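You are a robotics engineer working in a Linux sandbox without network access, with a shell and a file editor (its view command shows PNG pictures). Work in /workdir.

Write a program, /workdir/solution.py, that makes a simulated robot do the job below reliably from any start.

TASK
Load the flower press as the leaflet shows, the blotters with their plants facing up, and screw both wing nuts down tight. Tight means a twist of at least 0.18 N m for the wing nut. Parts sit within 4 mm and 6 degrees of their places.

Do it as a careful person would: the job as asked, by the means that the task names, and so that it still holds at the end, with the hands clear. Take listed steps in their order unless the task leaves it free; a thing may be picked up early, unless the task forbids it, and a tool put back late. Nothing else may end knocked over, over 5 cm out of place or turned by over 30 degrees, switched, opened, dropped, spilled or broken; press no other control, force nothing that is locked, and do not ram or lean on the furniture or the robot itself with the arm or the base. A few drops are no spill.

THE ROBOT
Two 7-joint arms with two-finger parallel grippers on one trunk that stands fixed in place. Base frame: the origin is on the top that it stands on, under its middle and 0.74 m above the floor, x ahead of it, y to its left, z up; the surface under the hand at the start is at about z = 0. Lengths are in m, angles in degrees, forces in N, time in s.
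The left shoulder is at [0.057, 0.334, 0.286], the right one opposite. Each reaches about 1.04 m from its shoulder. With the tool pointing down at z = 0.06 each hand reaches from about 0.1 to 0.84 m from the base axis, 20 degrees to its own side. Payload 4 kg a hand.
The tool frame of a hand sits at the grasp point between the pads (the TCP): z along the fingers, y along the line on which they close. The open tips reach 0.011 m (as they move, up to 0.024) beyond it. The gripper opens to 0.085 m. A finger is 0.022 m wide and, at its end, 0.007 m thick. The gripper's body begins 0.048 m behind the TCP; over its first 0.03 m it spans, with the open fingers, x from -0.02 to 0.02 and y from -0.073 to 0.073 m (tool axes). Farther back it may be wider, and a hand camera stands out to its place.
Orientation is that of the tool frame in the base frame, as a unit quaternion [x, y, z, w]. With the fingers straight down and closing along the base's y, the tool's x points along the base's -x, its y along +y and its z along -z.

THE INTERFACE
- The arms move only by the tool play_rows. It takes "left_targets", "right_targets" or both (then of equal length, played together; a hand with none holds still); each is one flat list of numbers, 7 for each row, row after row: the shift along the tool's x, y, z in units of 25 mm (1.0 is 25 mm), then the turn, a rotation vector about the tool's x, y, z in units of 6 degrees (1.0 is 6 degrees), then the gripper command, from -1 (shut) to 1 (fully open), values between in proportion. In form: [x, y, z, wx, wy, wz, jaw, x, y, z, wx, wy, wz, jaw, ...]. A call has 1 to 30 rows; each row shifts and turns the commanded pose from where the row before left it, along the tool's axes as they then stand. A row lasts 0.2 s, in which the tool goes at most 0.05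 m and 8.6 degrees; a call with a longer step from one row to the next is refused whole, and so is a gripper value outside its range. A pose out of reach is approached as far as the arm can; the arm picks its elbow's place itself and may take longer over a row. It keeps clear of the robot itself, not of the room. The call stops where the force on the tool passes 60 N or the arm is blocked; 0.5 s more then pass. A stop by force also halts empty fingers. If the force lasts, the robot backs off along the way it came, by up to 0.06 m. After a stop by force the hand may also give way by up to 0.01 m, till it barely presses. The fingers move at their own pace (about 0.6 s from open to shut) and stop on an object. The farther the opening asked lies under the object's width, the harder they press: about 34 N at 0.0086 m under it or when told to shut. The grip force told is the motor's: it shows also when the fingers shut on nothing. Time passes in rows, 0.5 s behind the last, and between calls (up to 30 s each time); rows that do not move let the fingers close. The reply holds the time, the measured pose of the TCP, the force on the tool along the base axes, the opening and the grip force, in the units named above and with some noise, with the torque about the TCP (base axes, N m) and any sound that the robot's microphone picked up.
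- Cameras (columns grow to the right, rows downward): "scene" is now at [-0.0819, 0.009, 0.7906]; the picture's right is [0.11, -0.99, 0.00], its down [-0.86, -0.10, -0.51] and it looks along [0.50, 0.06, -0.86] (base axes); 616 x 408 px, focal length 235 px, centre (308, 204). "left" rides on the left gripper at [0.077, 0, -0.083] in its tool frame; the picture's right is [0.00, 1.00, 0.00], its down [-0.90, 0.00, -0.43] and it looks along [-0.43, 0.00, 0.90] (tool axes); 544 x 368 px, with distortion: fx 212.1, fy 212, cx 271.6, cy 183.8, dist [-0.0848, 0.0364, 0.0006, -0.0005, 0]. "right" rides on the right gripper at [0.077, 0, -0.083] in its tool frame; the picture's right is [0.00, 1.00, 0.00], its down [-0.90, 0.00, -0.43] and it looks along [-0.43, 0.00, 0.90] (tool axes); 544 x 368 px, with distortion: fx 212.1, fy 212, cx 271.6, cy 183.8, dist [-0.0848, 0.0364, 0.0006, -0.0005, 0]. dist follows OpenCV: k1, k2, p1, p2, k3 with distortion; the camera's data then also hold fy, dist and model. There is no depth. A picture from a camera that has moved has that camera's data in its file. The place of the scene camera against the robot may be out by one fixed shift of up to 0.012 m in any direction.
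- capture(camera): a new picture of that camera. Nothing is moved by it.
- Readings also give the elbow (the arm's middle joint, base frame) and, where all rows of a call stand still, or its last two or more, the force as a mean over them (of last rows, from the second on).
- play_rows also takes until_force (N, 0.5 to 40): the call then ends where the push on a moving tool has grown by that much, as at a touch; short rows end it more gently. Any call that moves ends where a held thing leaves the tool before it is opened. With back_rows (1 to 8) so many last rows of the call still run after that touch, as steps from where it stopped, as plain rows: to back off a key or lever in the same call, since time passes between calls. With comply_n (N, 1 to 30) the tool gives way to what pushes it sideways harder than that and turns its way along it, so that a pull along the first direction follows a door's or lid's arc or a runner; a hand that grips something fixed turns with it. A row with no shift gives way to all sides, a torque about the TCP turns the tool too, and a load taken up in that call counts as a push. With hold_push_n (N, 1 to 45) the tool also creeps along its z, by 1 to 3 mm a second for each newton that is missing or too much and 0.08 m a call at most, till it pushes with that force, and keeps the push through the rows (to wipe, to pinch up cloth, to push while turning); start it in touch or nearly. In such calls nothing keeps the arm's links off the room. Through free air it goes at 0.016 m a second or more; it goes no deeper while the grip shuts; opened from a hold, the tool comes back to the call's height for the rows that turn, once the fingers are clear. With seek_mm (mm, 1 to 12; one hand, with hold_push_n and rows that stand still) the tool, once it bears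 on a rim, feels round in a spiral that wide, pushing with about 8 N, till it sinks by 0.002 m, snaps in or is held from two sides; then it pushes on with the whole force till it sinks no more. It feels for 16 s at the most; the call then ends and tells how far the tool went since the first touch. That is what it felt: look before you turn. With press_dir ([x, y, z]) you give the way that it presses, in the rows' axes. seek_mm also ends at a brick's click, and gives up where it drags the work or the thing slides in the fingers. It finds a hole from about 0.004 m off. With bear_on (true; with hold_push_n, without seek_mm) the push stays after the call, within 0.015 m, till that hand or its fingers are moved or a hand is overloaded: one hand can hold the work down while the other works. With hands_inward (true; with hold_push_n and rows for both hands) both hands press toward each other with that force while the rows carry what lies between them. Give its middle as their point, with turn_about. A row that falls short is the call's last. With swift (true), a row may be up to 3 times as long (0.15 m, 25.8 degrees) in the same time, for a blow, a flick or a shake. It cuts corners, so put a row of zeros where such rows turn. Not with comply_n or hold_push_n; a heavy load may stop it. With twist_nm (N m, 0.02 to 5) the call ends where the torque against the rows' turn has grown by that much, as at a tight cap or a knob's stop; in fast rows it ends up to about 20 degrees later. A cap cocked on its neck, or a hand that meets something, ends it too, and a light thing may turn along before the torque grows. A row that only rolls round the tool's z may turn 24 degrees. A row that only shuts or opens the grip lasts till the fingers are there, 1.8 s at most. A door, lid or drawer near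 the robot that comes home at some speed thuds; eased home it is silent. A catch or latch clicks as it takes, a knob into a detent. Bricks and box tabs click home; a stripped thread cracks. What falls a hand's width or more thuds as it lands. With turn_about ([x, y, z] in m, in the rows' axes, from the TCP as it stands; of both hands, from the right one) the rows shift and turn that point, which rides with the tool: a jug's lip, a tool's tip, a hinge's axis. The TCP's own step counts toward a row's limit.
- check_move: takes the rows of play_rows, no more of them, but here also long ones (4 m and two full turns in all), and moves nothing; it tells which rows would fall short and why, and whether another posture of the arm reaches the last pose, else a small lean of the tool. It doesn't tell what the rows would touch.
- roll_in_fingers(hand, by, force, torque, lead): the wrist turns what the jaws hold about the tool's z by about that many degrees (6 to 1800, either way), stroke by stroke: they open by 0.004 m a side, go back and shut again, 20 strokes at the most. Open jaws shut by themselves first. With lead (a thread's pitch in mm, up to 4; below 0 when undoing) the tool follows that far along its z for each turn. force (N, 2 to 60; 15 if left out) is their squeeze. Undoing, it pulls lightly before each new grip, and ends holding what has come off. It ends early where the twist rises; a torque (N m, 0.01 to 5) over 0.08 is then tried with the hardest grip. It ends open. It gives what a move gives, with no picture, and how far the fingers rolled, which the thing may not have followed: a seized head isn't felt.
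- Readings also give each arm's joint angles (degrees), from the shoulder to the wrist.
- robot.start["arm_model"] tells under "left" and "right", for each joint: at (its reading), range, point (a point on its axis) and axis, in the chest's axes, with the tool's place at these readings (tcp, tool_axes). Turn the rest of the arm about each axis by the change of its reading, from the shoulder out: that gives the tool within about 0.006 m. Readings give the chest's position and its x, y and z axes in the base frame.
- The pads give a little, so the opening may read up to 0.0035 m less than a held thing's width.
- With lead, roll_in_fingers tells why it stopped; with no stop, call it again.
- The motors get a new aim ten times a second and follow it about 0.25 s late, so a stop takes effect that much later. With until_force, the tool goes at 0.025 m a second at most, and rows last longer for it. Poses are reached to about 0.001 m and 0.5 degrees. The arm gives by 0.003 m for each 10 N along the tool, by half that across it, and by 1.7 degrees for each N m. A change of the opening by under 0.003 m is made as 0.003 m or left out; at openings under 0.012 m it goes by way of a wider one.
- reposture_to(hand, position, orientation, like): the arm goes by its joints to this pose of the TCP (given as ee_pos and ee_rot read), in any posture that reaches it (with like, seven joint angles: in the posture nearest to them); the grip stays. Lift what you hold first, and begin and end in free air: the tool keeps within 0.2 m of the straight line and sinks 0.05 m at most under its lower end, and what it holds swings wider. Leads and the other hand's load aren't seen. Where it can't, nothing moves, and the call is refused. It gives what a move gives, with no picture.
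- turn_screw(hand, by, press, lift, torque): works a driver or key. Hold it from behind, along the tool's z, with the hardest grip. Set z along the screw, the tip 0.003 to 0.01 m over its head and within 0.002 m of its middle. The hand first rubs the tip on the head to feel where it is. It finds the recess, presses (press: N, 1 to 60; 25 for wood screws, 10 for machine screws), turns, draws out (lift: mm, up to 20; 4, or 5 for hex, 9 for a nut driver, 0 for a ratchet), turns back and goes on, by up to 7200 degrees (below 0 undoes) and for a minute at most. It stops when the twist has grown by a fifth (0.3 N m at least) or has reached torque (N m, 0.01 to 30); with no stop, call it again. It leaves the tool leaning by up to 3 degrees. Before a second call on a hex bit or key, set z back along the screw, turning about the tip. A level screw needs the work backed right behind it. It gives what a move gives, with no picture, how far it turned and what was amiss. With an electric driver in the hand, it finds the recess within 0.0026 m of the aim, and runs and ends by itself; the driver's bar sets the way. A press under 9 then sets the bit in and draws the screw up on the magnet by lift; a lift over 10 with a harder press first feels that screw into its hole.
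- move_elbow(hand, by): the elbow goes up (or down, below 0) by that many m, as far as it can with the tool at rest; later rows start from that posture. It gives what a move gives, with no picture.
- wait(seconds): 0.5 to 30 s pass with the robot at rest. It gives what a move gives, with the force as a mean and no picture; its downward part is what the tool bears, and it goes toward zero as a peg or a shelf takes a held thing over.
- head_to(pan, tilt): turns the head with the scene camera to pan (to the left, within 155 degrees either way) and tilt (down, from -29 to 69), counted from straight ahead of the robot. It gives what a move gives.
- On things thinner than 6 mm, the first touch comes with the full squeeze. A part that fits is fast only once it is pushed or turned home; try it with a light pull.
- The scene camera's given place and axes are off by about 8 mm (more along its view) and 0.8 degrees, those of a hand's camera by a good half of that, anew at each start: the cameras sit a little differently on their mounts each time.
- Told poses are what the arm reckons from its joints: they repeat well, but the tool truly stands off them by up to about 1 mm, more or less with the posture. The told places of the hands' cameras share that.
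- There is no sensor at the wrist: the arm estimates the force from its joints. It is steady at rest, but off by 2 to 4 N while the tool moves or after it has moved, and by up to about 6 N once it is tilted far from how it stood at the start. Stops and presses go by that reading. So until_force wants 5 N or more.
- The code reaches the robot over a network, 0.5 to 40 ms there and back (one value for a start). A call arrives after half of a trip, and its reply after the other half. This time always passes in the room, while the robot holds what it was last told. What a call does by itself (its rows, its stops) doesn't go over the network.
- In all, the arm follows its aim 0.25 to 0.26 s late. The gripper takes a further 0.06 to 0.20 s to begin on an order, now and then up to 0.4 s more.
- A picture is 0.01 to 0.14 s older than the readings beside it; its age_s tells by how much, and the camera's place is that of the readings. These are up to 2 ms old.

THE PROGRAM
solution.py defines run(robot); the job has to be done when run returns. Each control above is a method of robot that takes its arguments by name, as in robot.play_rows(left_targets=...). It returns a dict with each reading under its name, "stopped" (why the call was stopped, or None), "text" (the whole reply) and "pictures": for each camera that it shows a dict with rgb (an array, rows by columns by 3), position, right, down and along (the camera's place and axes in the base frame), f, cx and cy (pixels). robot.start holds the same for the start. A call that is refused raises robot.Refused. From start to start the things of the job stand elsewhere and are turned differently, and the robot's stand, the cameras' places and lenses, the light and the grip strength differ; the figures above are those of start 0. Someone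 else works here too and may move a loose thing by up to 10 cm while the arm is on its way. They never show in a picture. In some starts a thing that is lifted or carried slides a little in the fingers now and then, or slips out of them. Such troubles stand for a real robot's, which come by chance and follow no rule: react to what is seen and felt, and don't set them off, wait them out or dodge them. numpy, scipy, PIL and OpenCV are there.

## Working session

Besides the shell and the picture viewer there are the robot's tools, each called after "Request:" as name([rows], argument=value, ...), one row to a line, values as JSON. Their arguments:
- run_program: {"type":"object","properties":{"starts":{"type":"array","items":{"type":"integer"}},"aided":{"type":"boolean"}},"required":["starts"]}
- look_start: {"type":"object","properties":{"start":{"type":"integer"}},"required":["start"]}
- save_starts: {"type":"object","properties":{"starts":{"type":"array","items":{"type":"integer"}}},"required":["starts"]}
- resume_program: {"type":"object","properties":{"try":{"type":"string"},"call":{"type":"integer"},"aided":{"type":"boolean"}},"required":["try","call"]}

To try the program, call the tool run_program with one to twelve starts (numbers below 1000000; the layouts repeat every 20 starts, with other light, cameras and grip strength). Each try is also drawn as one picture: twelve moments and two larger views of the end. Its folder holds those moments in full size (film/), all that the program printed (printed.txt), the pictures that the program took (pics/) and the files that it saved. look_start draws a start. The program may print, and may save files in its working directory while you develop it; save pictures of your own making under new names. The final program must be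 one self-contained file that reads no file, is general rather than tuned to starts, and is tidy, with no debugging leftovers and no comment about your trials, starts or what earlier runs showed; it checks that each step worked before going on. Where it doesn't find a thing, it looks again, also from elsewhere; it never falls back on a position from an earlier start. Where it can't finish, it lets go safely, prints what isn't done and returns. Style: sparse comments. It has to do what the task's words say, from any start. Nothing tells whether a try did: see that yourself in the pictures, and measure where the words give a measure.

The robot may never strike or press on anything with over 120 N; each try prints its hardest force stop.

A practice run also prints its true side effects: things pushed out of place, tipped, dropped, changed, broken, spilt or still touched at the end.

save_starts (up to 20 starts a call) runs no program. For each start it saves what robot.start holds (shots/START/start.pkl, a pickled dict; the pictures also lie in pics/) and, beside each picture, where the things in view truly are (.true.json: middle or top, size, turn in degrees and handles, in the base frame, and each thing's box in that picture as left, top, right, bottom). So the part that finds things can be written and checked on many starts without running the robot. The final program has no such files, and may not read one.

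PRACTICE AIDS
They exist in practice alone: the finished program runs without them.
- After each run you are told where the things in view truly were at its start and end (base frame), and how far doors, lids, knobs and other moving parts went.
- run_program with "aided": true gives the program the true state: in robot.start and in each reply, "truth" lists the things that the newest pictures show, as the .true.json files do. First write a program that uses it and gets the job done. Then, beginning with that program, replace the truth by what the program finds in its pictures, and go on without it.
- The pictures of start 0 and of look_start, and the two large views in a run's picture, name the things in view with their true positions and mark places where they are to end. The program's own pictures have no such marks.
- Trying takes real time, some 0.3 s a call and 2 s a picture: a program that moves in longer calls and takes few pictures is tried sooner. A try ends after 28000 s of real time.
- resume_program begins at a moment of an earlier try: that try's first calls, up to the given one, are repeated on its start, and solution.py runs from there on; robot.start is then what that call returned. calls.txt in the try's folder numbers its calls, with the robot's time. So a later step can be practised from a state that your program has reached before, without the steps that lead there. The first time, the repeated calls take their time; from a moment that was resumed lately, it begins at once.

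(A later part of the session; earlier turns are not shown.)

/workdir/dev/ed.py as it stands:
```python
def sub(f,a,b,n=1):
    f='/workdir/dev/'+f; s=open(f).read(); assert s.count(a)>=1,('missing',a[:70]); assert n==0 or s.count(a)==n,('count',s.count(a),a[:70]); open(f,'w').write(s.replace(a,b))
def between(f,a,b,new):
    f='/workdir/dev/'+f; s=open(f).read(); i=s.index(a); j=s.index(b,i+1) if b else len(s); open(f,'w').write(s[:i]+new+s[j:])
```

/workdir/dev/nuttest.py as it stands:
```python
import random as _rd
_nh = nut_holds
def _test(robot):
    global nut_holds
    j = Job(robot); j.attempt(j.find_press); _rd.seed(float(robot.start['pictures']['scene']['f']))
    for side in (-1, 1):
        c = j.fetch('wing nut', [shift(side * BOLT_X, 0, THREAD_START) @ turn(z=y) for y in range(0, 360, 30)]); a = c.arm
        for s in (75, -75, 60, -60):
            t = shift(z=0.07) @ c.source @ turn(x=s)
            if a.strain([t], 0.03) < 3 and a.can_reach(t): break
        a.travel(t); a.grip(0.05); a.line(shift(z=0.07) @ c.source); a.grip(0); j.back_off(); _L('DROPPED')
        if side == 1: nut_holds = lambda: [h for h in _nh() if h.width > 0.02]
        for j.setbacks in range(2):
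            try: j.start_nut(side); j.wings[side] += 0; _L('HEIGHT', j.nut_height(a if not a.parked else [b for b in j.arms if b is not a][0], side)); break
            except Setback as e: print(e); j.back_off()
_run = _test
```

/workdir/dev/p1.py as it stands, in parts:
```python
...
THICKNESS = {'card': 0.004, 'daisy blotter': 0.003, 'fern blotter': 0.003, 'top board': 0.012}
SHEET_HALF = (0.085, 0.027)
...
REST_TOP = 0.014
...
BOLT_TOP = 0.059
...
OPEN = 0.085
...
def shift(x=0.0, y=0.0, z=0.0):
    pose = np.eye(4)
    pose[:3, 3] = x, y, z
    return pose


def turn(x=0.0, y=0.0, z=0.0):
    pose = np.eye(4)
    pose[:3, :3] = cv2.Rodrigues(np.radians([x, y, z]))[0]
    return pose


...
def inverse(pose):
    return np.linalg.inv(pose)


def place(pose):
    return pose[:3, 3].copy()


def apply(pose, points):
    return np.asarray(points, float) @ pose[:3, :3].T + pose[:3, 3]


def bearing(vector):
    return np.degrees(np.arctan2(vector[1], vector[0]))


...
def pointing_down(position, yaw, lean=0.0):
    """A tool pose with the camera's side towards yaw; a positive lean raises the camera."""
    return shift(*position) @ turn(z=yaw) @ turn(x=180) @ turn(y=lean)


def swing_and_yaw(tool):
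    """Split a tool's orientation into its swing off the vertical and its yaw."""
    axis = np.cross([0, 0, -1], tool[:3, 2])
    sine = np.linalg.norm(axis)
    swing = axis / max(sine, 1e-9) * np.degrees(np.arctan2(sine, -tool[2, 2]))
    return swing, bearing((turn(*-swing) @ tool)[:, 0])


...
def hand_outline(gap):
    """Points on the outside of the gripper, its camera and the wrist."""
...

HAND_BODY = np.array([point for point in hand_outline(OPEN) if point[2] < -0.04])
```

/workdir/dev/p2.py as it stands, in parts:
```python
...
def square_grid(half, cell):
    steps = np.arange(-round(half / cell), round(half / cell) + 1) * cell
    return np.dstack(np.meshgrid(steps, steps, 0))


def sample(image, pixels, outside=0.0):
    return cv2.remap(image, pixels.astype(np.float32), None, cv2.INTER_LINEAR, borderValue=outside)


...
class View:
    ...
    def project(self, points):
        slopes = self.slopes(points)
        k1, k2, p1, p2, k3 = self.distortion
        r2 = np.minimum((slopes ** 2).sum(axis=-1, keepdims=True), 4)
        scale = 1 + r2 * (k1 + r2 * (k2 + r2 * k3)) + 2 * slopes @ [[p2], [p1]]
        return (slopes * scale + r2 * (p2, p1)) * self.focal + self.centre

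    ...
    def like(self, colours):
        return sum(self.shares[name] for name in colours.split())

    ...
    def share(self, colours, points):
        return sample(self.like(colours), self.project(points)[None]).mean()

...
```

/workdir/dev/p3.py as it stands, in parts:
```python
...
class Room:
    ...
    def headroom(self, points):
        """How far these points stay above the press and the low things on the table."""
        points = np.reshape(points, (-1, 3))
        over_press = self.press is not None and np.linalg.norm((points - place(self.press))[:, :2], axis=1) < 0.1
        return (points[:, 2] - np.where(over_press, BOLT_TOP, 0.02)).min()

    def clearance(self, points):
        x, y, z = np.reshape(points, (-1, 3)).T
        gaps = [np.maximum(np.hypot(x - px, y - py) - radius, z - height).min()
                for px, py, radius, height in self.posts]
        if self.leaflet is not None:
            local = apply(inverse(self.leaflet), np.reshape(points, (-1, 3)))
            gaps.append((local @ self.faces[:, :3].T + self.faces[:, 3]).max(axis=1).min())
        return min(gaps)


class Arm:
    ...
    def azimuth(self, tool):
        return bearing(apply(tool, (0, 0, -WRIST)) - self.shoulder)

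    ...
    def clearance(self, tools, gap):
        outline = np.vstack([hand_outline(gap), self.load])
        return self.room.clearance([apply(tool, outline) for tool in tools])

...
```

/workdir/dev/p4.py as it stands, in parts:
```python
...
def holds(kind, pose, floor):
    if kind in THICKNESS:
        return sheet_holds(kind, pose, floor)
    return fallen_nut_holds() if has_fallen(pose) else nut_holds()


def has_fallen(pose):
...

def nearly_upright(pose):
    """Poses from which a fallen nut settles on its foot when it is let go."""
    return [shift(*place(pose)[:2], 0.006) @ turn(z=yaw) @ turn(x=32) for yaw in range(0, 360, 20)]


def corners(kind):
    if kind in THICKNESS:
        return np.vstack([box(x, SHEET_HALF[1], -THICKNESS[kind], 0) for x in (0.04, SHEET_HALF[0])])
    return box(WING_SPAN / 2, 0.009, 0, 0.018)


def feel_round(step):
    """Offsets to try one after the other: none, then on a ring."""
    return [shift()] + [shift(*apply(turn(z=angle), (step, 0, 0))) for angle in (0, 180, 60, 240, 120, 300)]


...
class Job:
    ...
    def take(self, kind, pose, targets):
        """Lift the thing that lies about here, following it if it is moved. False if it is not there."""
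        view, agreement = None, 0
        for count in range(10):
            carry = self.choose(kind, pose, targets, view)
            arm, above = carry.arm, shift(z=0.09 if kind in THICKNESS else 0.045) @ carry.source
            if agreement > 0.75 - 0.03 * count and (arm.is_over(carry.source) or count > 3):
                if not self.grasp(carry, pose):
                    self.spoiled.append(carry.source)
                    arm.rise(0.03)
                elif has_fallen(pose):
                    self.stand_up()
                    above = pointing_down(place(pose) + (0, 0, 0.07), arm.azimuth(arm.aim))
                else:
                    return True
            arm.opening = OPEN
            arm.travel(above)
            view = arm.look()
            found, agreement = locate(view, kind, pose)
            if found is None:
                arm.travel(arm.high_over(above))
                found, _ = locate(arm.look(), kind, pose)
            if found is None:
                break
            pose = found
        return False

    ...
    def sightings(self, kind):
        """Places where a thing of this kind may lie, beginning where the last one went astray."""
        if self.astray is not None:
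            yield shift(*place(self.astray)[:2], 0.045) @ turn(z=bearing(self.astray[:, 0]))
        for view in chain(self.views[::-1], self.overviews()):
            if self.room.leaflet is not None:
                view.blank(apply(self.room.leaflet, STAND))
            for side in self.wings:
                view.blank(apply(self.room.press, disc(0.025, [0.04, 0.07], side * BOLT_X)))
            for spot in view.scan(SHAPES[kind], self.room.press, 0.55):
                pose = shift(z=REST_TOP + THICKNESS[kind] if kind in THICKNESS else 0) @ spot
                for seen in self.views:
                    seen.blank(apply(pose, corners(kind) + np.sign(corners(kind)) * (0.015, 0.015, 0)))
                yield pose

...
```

View /tmp/m.png

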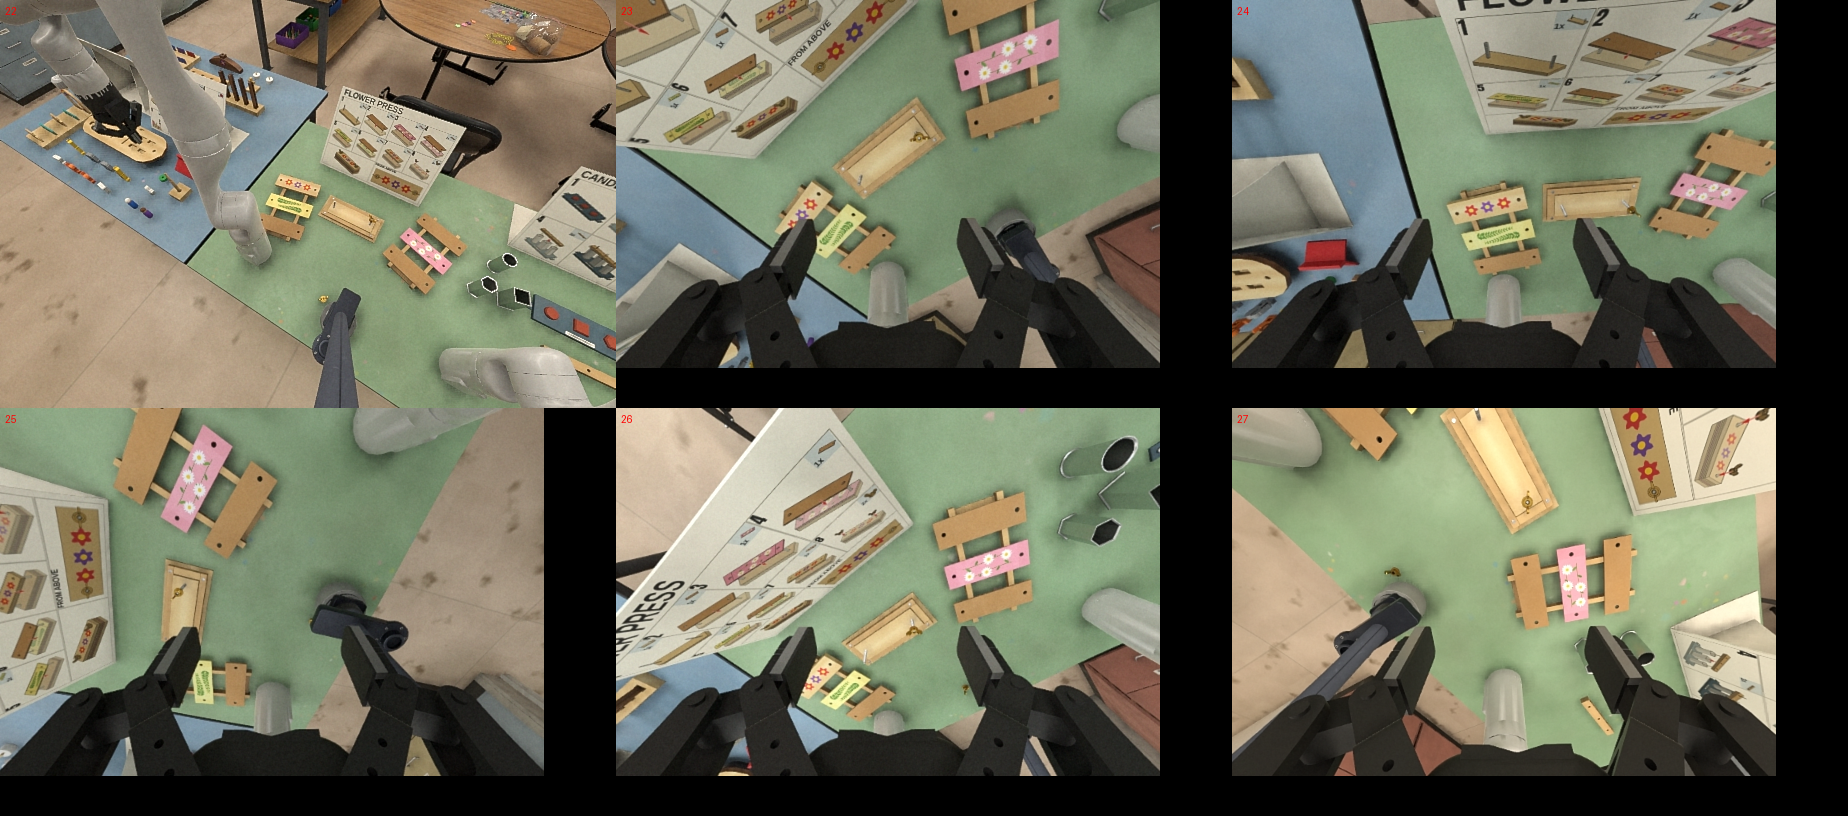

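```bash
cd /workdir/dev; python3 - <<'E'
from ed import *
between('p3.py','        points = np.reshape(points, (-1, 3))\n        over_press','    def clearance(self, points)','''        points, over_press = np.reshape(points, (-1, 3)), False
        if self.press is not None:
            over_press = (np.abs(apply(inverse(self.press), points)[:, :2]) < np.add(SHEET_HALF, 0.01)).all(axis=1)
        return (points[:, 2] - np.where(over_press, BOLT_TOP, 0.02)).min()

''')
sub('p1.py','HAND_BODY = np.array([point for point in hand_outline(OPEN) if point[2] < -0.04])','HAND_BODY = np.array([(x, part * y, z) for x, y, z in hand_outline(OPEN) if z < -0.04 for part in (0, 1)])')
between('p4.py','def nearly_upright(','def corners(','''def nearly_upright(pose, view):
    """Poses over bare table from which a fallen nut settles on its foot when it is let go."""
    spots = [shift(*place(pose)[:2], 0.006) @ offset for offset in feel_round(0.06) + feel_round(0.12)[1:]]
    bare = [spot for spot in spots[1:] if view.share('table', apply(spot, square_grid(0.03, 0.005))) > 0.9]
    return [spot @ turn(z=yaw) @ turn(x=32) for spot in bare[:5] or spots[:1] for yaw in range(0, 360, 30)]


''')
sub('p2.py','return sample(self.like(colours), self.project(points)[None]).mean()','return sample(self.like(colours), self.project(points).reshape(1, -1, 2)).mean()')
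sub('p4.py','nearly_upright(pose)\n','nearly_upright(pose, view)\n')
sub('p4.py','''                    above = pointing_down(place(pose) + (0, 0, 0.07), arm.azimuth(arm.aim))
''','''                    pose = shift(*place(carry.target))
                    above = pointing_down(place(pose) + (0, 0, 0.08), swing_and_yaw(arm.aim)[1])
''')
sub('p4.py','''                pose = shift(z=REST_TOP + THICKNESS[kind] if kind in THICKNESS else 0) @ spot
''','''                if kind in THICKNESS:
                    pose = spot @ shift(z=REST_TOP + THICKNESS[kind])
                else:
                    pose = spot @ turn(z=bearing(place(self.room.press) - place(spot)))
''')
sub('nuttest.py','shift(z=0.07) @ c.source @ turn(x=s)','shift(z=0.055) @ c.source @ turn(x=s)')
sub('nuttest.py','(75, -75, 60, -60)','(85, -85, 75, -75, 60, -60)')
sub('nuttest.py','< 3 and','< 6 and')
E
./build.sh && cat nuttest.py >> ../solution.py
```

```text
1303 /workdir/solution.py
```

Request:
run_program(starts=[19,7,8], aided=true)

```text
start 19: the program ran to its end; ended at 399 s after 293 calls; force stops 0; side effects: none; picture: runs/023_start19/film.png
truly, at the start (base frame, m): corrugated card middle [0.198, 0.246, 0.016], turned -87.0 degrees; daisy blotter middle [0.272, -0.241, 0.016], turned -111.0 degrees; corrugated card middle [0.356, -0.274, 0.016], turned -111.0 degrees; fern blotter middle [0.287, 0.251, 0.016], turned -87.0 degrees; corrugated card middle [0.188, -0.209, 0.016], turned -111.0 degrees; press top board middle [0.411, 0.233, 0.02], turned -79.0 degrees; wing nut middle [0.446, 0.109, 0.009], turned -152.0 degrees; wing nut middle [0.428, -0.049, 0.009], turned 134.0 degrees; flower press leaflet middle [0.588, 0.004, 0.133], turned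 -89.0 degrees; press bottom board middle [0.33, 0.01, 0.032], turned -90.0 degrees; sheet rest middle [0.272, -0.241, 0.007], turned -111.0 degrees; sheet rest middle [0.287, 0.251, 0.007], turned -87.0 degrees; six-sided mold tube middle [0.295, -0.43, 0.038], turned -98.0 degrees; round mold tube middle [0.4, -0.47, 0.038], turned -90.0 degrees; square mold tube middle [0.305, -0.515, 0.038], turned -78.0 degrees
truly, at the end (base frame, m): corrugated card middle [0.198, 0.246, 0.016], turned -87.0 degrees; daisy blotter middle [0.272, -0.241, 0.016], turned -111.0 degrees; corrugated card middle [0.356, -0.274, 0.016], turned -111.0 degrees; fern blotter middle [0.287, 0.251, 0.016], turned -87.0 degrees; corrugated card middle [0.188, -0.209, 0.016], turned -111.0 degrees; press top board middle [0.411, 0.233, 0.02], turned -79.0 degrees; wing nut middle [0.421, 0.112, 0.006], turned -84.0 degrees; wing nut middle [0.33, -0.06, 0.062], turned -150.0 degrees; press bottom board middle [0.33, 0.01, 0.032], turned -90.0 degrees; flower press leaflet middle [0.588, 0.004, 0.133], turned -89.0 degrees; sheet rest middle [0.287, 0.251, 0.007], turned -87.0 degrees; ark mast middle [0.1, 0.625, 0.068], turned -90.0 degrees; mast stand middle [0.1, 0.625, 0.011], turned -90.0 degrees; cabin roof middle [0.215, 0.68, 0.027], turned -90.0 degrees; purple peg doll middle [-0.03, 0.655, 0.027], turned -180.0 degrees; blue peg doll middle [-0.03, 0.735, 0.027], turned -180.0 degrees
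Traceback (most recent call last):
  File "solution.py", line 1301, in run
    try: _run(_Robot(robot))
         ~~~~^^^^^^^^^^^^^^^
  File "solution.py", line 1310, in _test
    c = j.fetch('wing nut', [shift(side * BOLT_X, 0, THREAD_START) @ turn(z=y) for y in range(0, 360, 30)]); a = c.arm
  File "solution.py", line 1035, in fetch
    raise Setback(f'no {kind} is to be seen within reach')
<run_path>.Setback: no wing nut is to be seen within reach

t 398.6 calls 293 pics 39

start 7: the program ran to its end; ended at 469 s after 400 calls; force stops 0; side effects: none; picture: runs/023_start7/film.png
truly, at the start (base frame, m): corrugated card middle [0.169, 0.312, 0.016], turned -80.0 degrees; daisy blotter middle [0.336, -0.156, 0.016], turned -109.0 degrees; corrugated card middle [0.421, -0.186, 0.016], turned -109.0 degrees; fern blotter middle [0.257, 0.328, 0.016], turned -80.0 degrees; corrugated card middle [0.251, -0.126, 0.016], turned -109.0 degrees; press top board middle [0.346, 0.344, 0.02], turned -80.0 degrees; wing nut middle [0.193, 0.09, 0.009], turned -67.0 degrees; flower press leaflet middle [0.592, 0.121, 0.133], turned -91.0 degrees; sheet rest middle [0.336, -0.156, 0.007], turned -109.0 degrees; press bottom board middle [0.33, 0.11, 0.032], turned -90.0 degrees; round mold tube middle [0.4, -0.37, 0.038], turned -90.0 degrees; sheet rest middle [0.257, 0.328, 0.007], turned -80.0 degrees; six-sided mold tube middle [0.295, -0.33, 0.038], turned -98.0 degrees
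truly, at the end (base frame, m): corrugated card middle [0.169, 0.312, 0.016], turned -80.0 degrees; daisy blotter middle [0.336, -0.156, 0.016], turned -109.0 degrees; corrugated card middle [0.421, -0.186, 0.016], turned -109.0 degrees; fern blotter middle [0.257, 0.328, 0.016], turned -80.0 degrees; corrugated card middle [0.251, -0.126, 0.016], turned -109.0 degrees; press top board middle [0.346, 0.344, 0.02], turned -80.0 degrees; wing nut middle [0.33, 0.18, 0.062], turned 61.0 degrees; wing nut middle [0.33, 0.04, 0.062], turned 61.0 degrees; press bottom board middle [0.33, 0.11, 0.032], turned -90.0 degrees; sheet rest middle [0.257, 0.328, 0.007], turned -80.0 degrees; flower press leaflet middle [0.592, 0.121, 0.133], turned -91.0 degrees; wick bar middle [0.225, -0.625, 0.007], turned -87.0 degrees; sheet rest middle [0.336, -0.156, 0.007], turned -109.0 degrees
t 469.2 calls 400 pics 49

start 8: the program ran to its end; ended at 428 s after 298 calls; force stops 0; side effects: none; picture: runs/023_start8/film.png
truly, at the start (base frame, m): corrugated card middle [0.495, 0.478, 0.016], turned -124.0 degrees; daisy blotter middle [0.21, 0.117, 0.016], turned -164.0 degrees; corrugated card middle [0.234, 0.03, 0.016], turned -164.0 degrees; fern blotter middle [0.57, 0.428, 0.016], turned -124.0 degrees; corrugated card middle [0.185, 0.204, 0.016], turned -164.0 degrees; press top board middle [0.645, 0.378, 0.02], turned -124.0 degrees; wing nut middle [0.571, 0.186, 0.009], turned -112.0 degrees; wing nut middle [0.545, 0.115, 0.009], turned -164.0 degrees; sheet rest middle [0.57, 0.428, 0.007], turned -124.0 degrees; press bottom board middle [0.453, 0.198, 0.032], turned -135.0 degrees; flower press leaflet middle [0.663, 0.04, 0.133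], turned -136.0 degrees; sheet rest middle [0.21, 0.117, 0.007], turned -164.0 degrees; six-sided mold tube middle [0.117, -0.088, 0.038], turned -143.0 degrees; round mold tube middle [0.163, -0.191, 0.038], turned -135.0 degrees
truly, at the end (base frame, m): corrugated card middle [0.495, 0.478, 0.016], turned -124.0 degrees; daisy blotter middle [0.21, 0.117, 0.016], turned -164.0 degrees; corrugated card middle [0.234, 0.03, 0.016], turned -164.0 degrees; fern blotter middle [0.57, 0.428, 0.016], turned -124.0 degrees; corrugated card middle [0.185, 0.204, 0.016], turned -164.0 degrees; press top board middle [0.645, 0.378, 0.02], turned -124.0 degrees; wing nut middle [0.403, 0.148, 0.062], turned -14.0 degrees; wing nut middle [0.502, 0.247, 0.062], turned 75.0 degrees; press bottom board middle [0.452, 0.198, 0.032], turned -135.0 degrees; sheet rest middle [0.57, 0.428, 0.007], turned -124.0 degrees; flower press leaflet middle [0.663, 0.04, 0.133], turned -136.0 degrees; candle mold leaflet middle [0.133, -0.494, 0.133], turned -135.0 degrees; sheet rest middle [0.21, 0.117, 0.007], turned -164.0 degrees; wick pin middle [-0.138, -0.491, 0.052], turned -135.0 degrees
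t 427.9 calls 298 pics 31
```

```bash
cd /workdir/dev; for s in 19 7 8; do ./L 023_start$s "DROPPED|locate|grip 0.0(27|26)|lower False|grasp wing|HEIGHT|SETB|Error" 140 | sed -n '/DROPPED/,$p' | sed 's/wing nut//g; s/ z \[.*//' | head -24; echo; done
```

```text
 136.9 DROPPED
 140.0 locate  (413.0 112.1 9.0 yaw 97.4 tilt 115.0) q 0.79 TRUE  [0.421, 0.112, 0.006] yaw -84.0 tilt 118
 140.0 SETBACK in choose the  is out of reach
 140.0 SETBACK in take the  is out of reach
 145.9 locate  (428.6 -48.2 0.0 yaw 133.5 tilt 0.0) q 0.95 TRUE  [0.428, -0.049, 0.009] yaw 134.0 tilt 0
 150.3 locate  (428.5 -48.4 0.0 yaw 134.6 tilt 0.0) q 0.93 TRUE  [0.428, -0.049, 0.009] yaw 134.0 tilt 0
 163.2 grasp  True q 0.86 [-0.19 -0.14 0. 0. 0. -0.02]
 178.5 HEIGHT 0.04021311494433133
 207.9 locate  (412.5 112.7 9.0 yaw 92.8 tilt 115.0) q 0.81 TRUE  [0.421, 0.112, 0.006] yaw -84.0 tilt 118
 207.9 SETBACK in choose the  is out of reach
 207.9 SETBACK in take the  is out of reach
 217.4 locate  (412.7 112.5 9.0 yaw 93.3 tilt 115.0) q 0.85 TRUE  [0.421, 0.112, 0.006] yaw -84.0 tilt 118
 217.4 SETBACK in choose the  is out of reach
 217.4 SETBACK in take the  is out of reach
 252.7 locate  (413.8 111.5 9.0 yaw 95.5 tilt 115.0) q 0.70 TRUE  [0.421, 0.112, 0.006] yaw -84.0 tilt 118
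 252.7 SETBACK in choose the  is out of reach
 252.7 SETBACK in take the  is out of reach
 266.6 locate  (413.3 111.3 9.0 yaw 93.6 tilt 115.0) q 0.74 TRUE  [0.421, 0.112, 0.006] yaw -84.0 tilt 118
 266.6 SETBACK in choose the  is out of reach
 266.6 SETBACK in take the  is out of reach
 284.4 locate  (413.5 111.7 9.0 yaw 93.8 tilt 115.0) q 0.70 TRUE  [0.421, 0.112, 0.006] yaw -84.0 tilt 118
 284.4 SETBACK in choose the  is out of reach
 284.4 SETBACK in take the  is out of reach
 300.5 locate  (413.8 111.5 9.0 yaw 94.6 tilt 115.0) q 0.73 TRUE  [0.421, 0.112, 0.006] yaw -84.0 tilt 118

 146.7 DROPPED
 149.9 locate  (244.6 75.2 0.0 yaw 73.2 tilt 0.0) q 0.81 TRUE  [0.246, 0.074, 0.009] yaw 76.0 tilt 0
 154.5 locate  (245.1 74.4 0.0 yaw 75.4 tilt 0.0) q 0.98 TRUE  [0.246, 0.074, 0.009] yaw 76.0 tilt 0
 164.7 grasp  True q 0.94 [ 0.3 -0.07 0. 0. 0. 0.14]
 184.1 HEIGHT 0.03789611303102189
 188.8 locate  (98.0 50.0 0.0 yaw -6.6 tilt 0.0) q 0.88 TRUE  [0.098, 0.049, 0.009] yaw -11.0 tilt 0
 194.1 locate  (98.5 49.2 0.0 yaw 169.6 tilt 0.0) q 0.86 TRUE  [0.098, 0.049, 0.009] yaw -11.0 tilt 0
 208.8 grasp  True q 0.90 [ 0.07 -0.04 0. 0. 0. -0.74]
 223.9 DROPPED
 229.2 locate  (194.0 -34.0 9.0 yaw -163.0 tilt 115.0) q 0.78 TRUE  [0.19, -0.022, 0.009] yaw 13.0 tilt 180
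 234.0 locate  None q 0.00 
 239.7 locate  (189.2 -19.5 0.0 yaw 16.7 tilt 0.0) q 0.72 TRUE  [0.19, -0.022, 0.009] yaw 13.0 tilt 180
 245.5 locate  None q 0.00 
 250.8 locate  (189.1 -19.1 0.0 yaw 14.9 tilt 0.0) q 0.73 TRUE  [0.19, -0.022, 0.009] yaw 13.0 tilt 180
 256.2 locate  None q 0.00 
 261.4 locate  (189.4 -19.4 0.0 yaw 14.9 tilt 0.0) q 0.73 TRUE  [0.19, -0.022, 0.009] yaw 13.0 tilt 180
 266.8 locate  None q 0.00 
 271.9 locate  (189.6 -19.4 0.0 yaw -168.3 tilt 0.0) q 0.70 TRUE  [0.19, -0.022, 0.009] yaw 13.0 tilt 180
 277.2 locate  (188.9 -18.8 0.0 yaw 13.2 tilt 0.0) q 0.73 TRUE  [0.19, -0.022, 0.009] yaw 13.0 tilt 180
 284.9 grasp  False q 0.48 [0.04 0.78 0. 0. 0. 0.37]
 289.5 locate  None q 0.00 
 294.5 locate  (190.6 -24.0 0.0 yaw 33.9 tilt 0.0) q 0.79 TRUE  [0.19, -0.022, 0.009] yaw 13.0 tilt 180
 300.1 locate  None q 0.00 
 305.2 locate  (191.4 -23.9 0.0 yaw 33.7 tilt 0.0) q 0.77 TRUE  [0.19, -0.022, 0.009] yaw 13.0 tilt 180

 166.8 DROPPED
 169.7 locate  (574.6 125.4 9.0 yaw 152.9 tilt 115.0) q 0.71 TRUE  [0.578, 0.133, 0.006] yaw 154.0 tilt 118
 174.1 locate  (574.7 126.2 9.0 yaw 153.4 tilt 115.0) q 0.70 TRUE  [0.578, 0.133, 0.006] yaw 154.0 tilt 118
 185.1 locate  (574.2 125.0 9.0 yaw 156.0 tilt 115.0) q 0.67 TRUE  [0.578, 0.133, 0.006] yaw 154.0 tilt 118
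 193.3 grip 0.0270 0.0331 23.3
 195.1 grasp  True q 0.60 [-0.23 1.71 0. -0. 0. 4.2 ]
 207.0 lower False (576.8 135.6 35.0 yaw 90.3 lean 27.7) miss [-0.99 1.33 -3.49 -0.2 -0.01 -0.13] F [-1.5, 0.6, 4.1]
 214.6 locate  (576.4 128.5 0.0 yaw -169.8 tilt 0.0) q 0.86 TRUE  [0.576, 0.128, 0.009] yaw 11.0 tilt 0
 232.0 grasp  True q 0.87 [-0.53 0.55 0. 0. 0. 1.63]
 252.4 HEIGHT 0.05097631129327343
 257.1 locate  (543.6 113.9 0.0 yaw 12.9 tilt 0.0) q 0.84 TRUE  [0.543, 0.114, 0.009] yaw -167.0 tilt 0
 262.9 locate  (544.1 114.1 0.0 yaw 13.8 tilt 0.0) q 1.00 TRUE  [0.543, 0.114, 0.009] yaw -167.0 tilt 0
 275.3 grasp  True q 0.81 [-0.06 0.2 0. 0. 0. -0.05]
 294.4 DROPPED
 299.8 locate  (474.0 101.8 9.0 yaw -56.3 tilt 115.0) q 0.81 TRUE  [0.468, 0.097, 0.006] yaw 122.0 tilt 112
 332.7 locate  None q 0.00 
 339.5 locate  (470.1 101.1 0.0 yaw 127.6 tilt 0.0) q 0.80 TRUE  [0.468, 0.097, 0.006] yaw 122.0 tilt 112
 368.1 locate  (475.3 101.4 9.0 yaw -59.0 tilt 115.0) q 0.76 TRUE  [0.468, 0.097, 0.006] yaw 122.0 tilt 112
 375.6 locate  (475.4 101.1 9.0 yaw -60.3 tilt 115.0) q 0.64 TRUE  [0.468, 0.097, 0.006] yaw 122.0 tilt 112
 383.9 grip 0.0270 0.0331 23.2
 385.8 grasp  True q 0.63 [-0.15 1.88 0. -0. -0. -4.95]
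 400.4 locate  (535.8 103.9 0.0 yaw 150.6 tilt 0.0) q 0.90 TRUE  [0.536, 0.103, 0.009] yaw 151.0 tilt 0
 411.3 grip 0.0260 0.0329 30.5
 412.8 grasp  True q 0.79 [-0.1 -0.05 0. 0. 0. -0.96]
```

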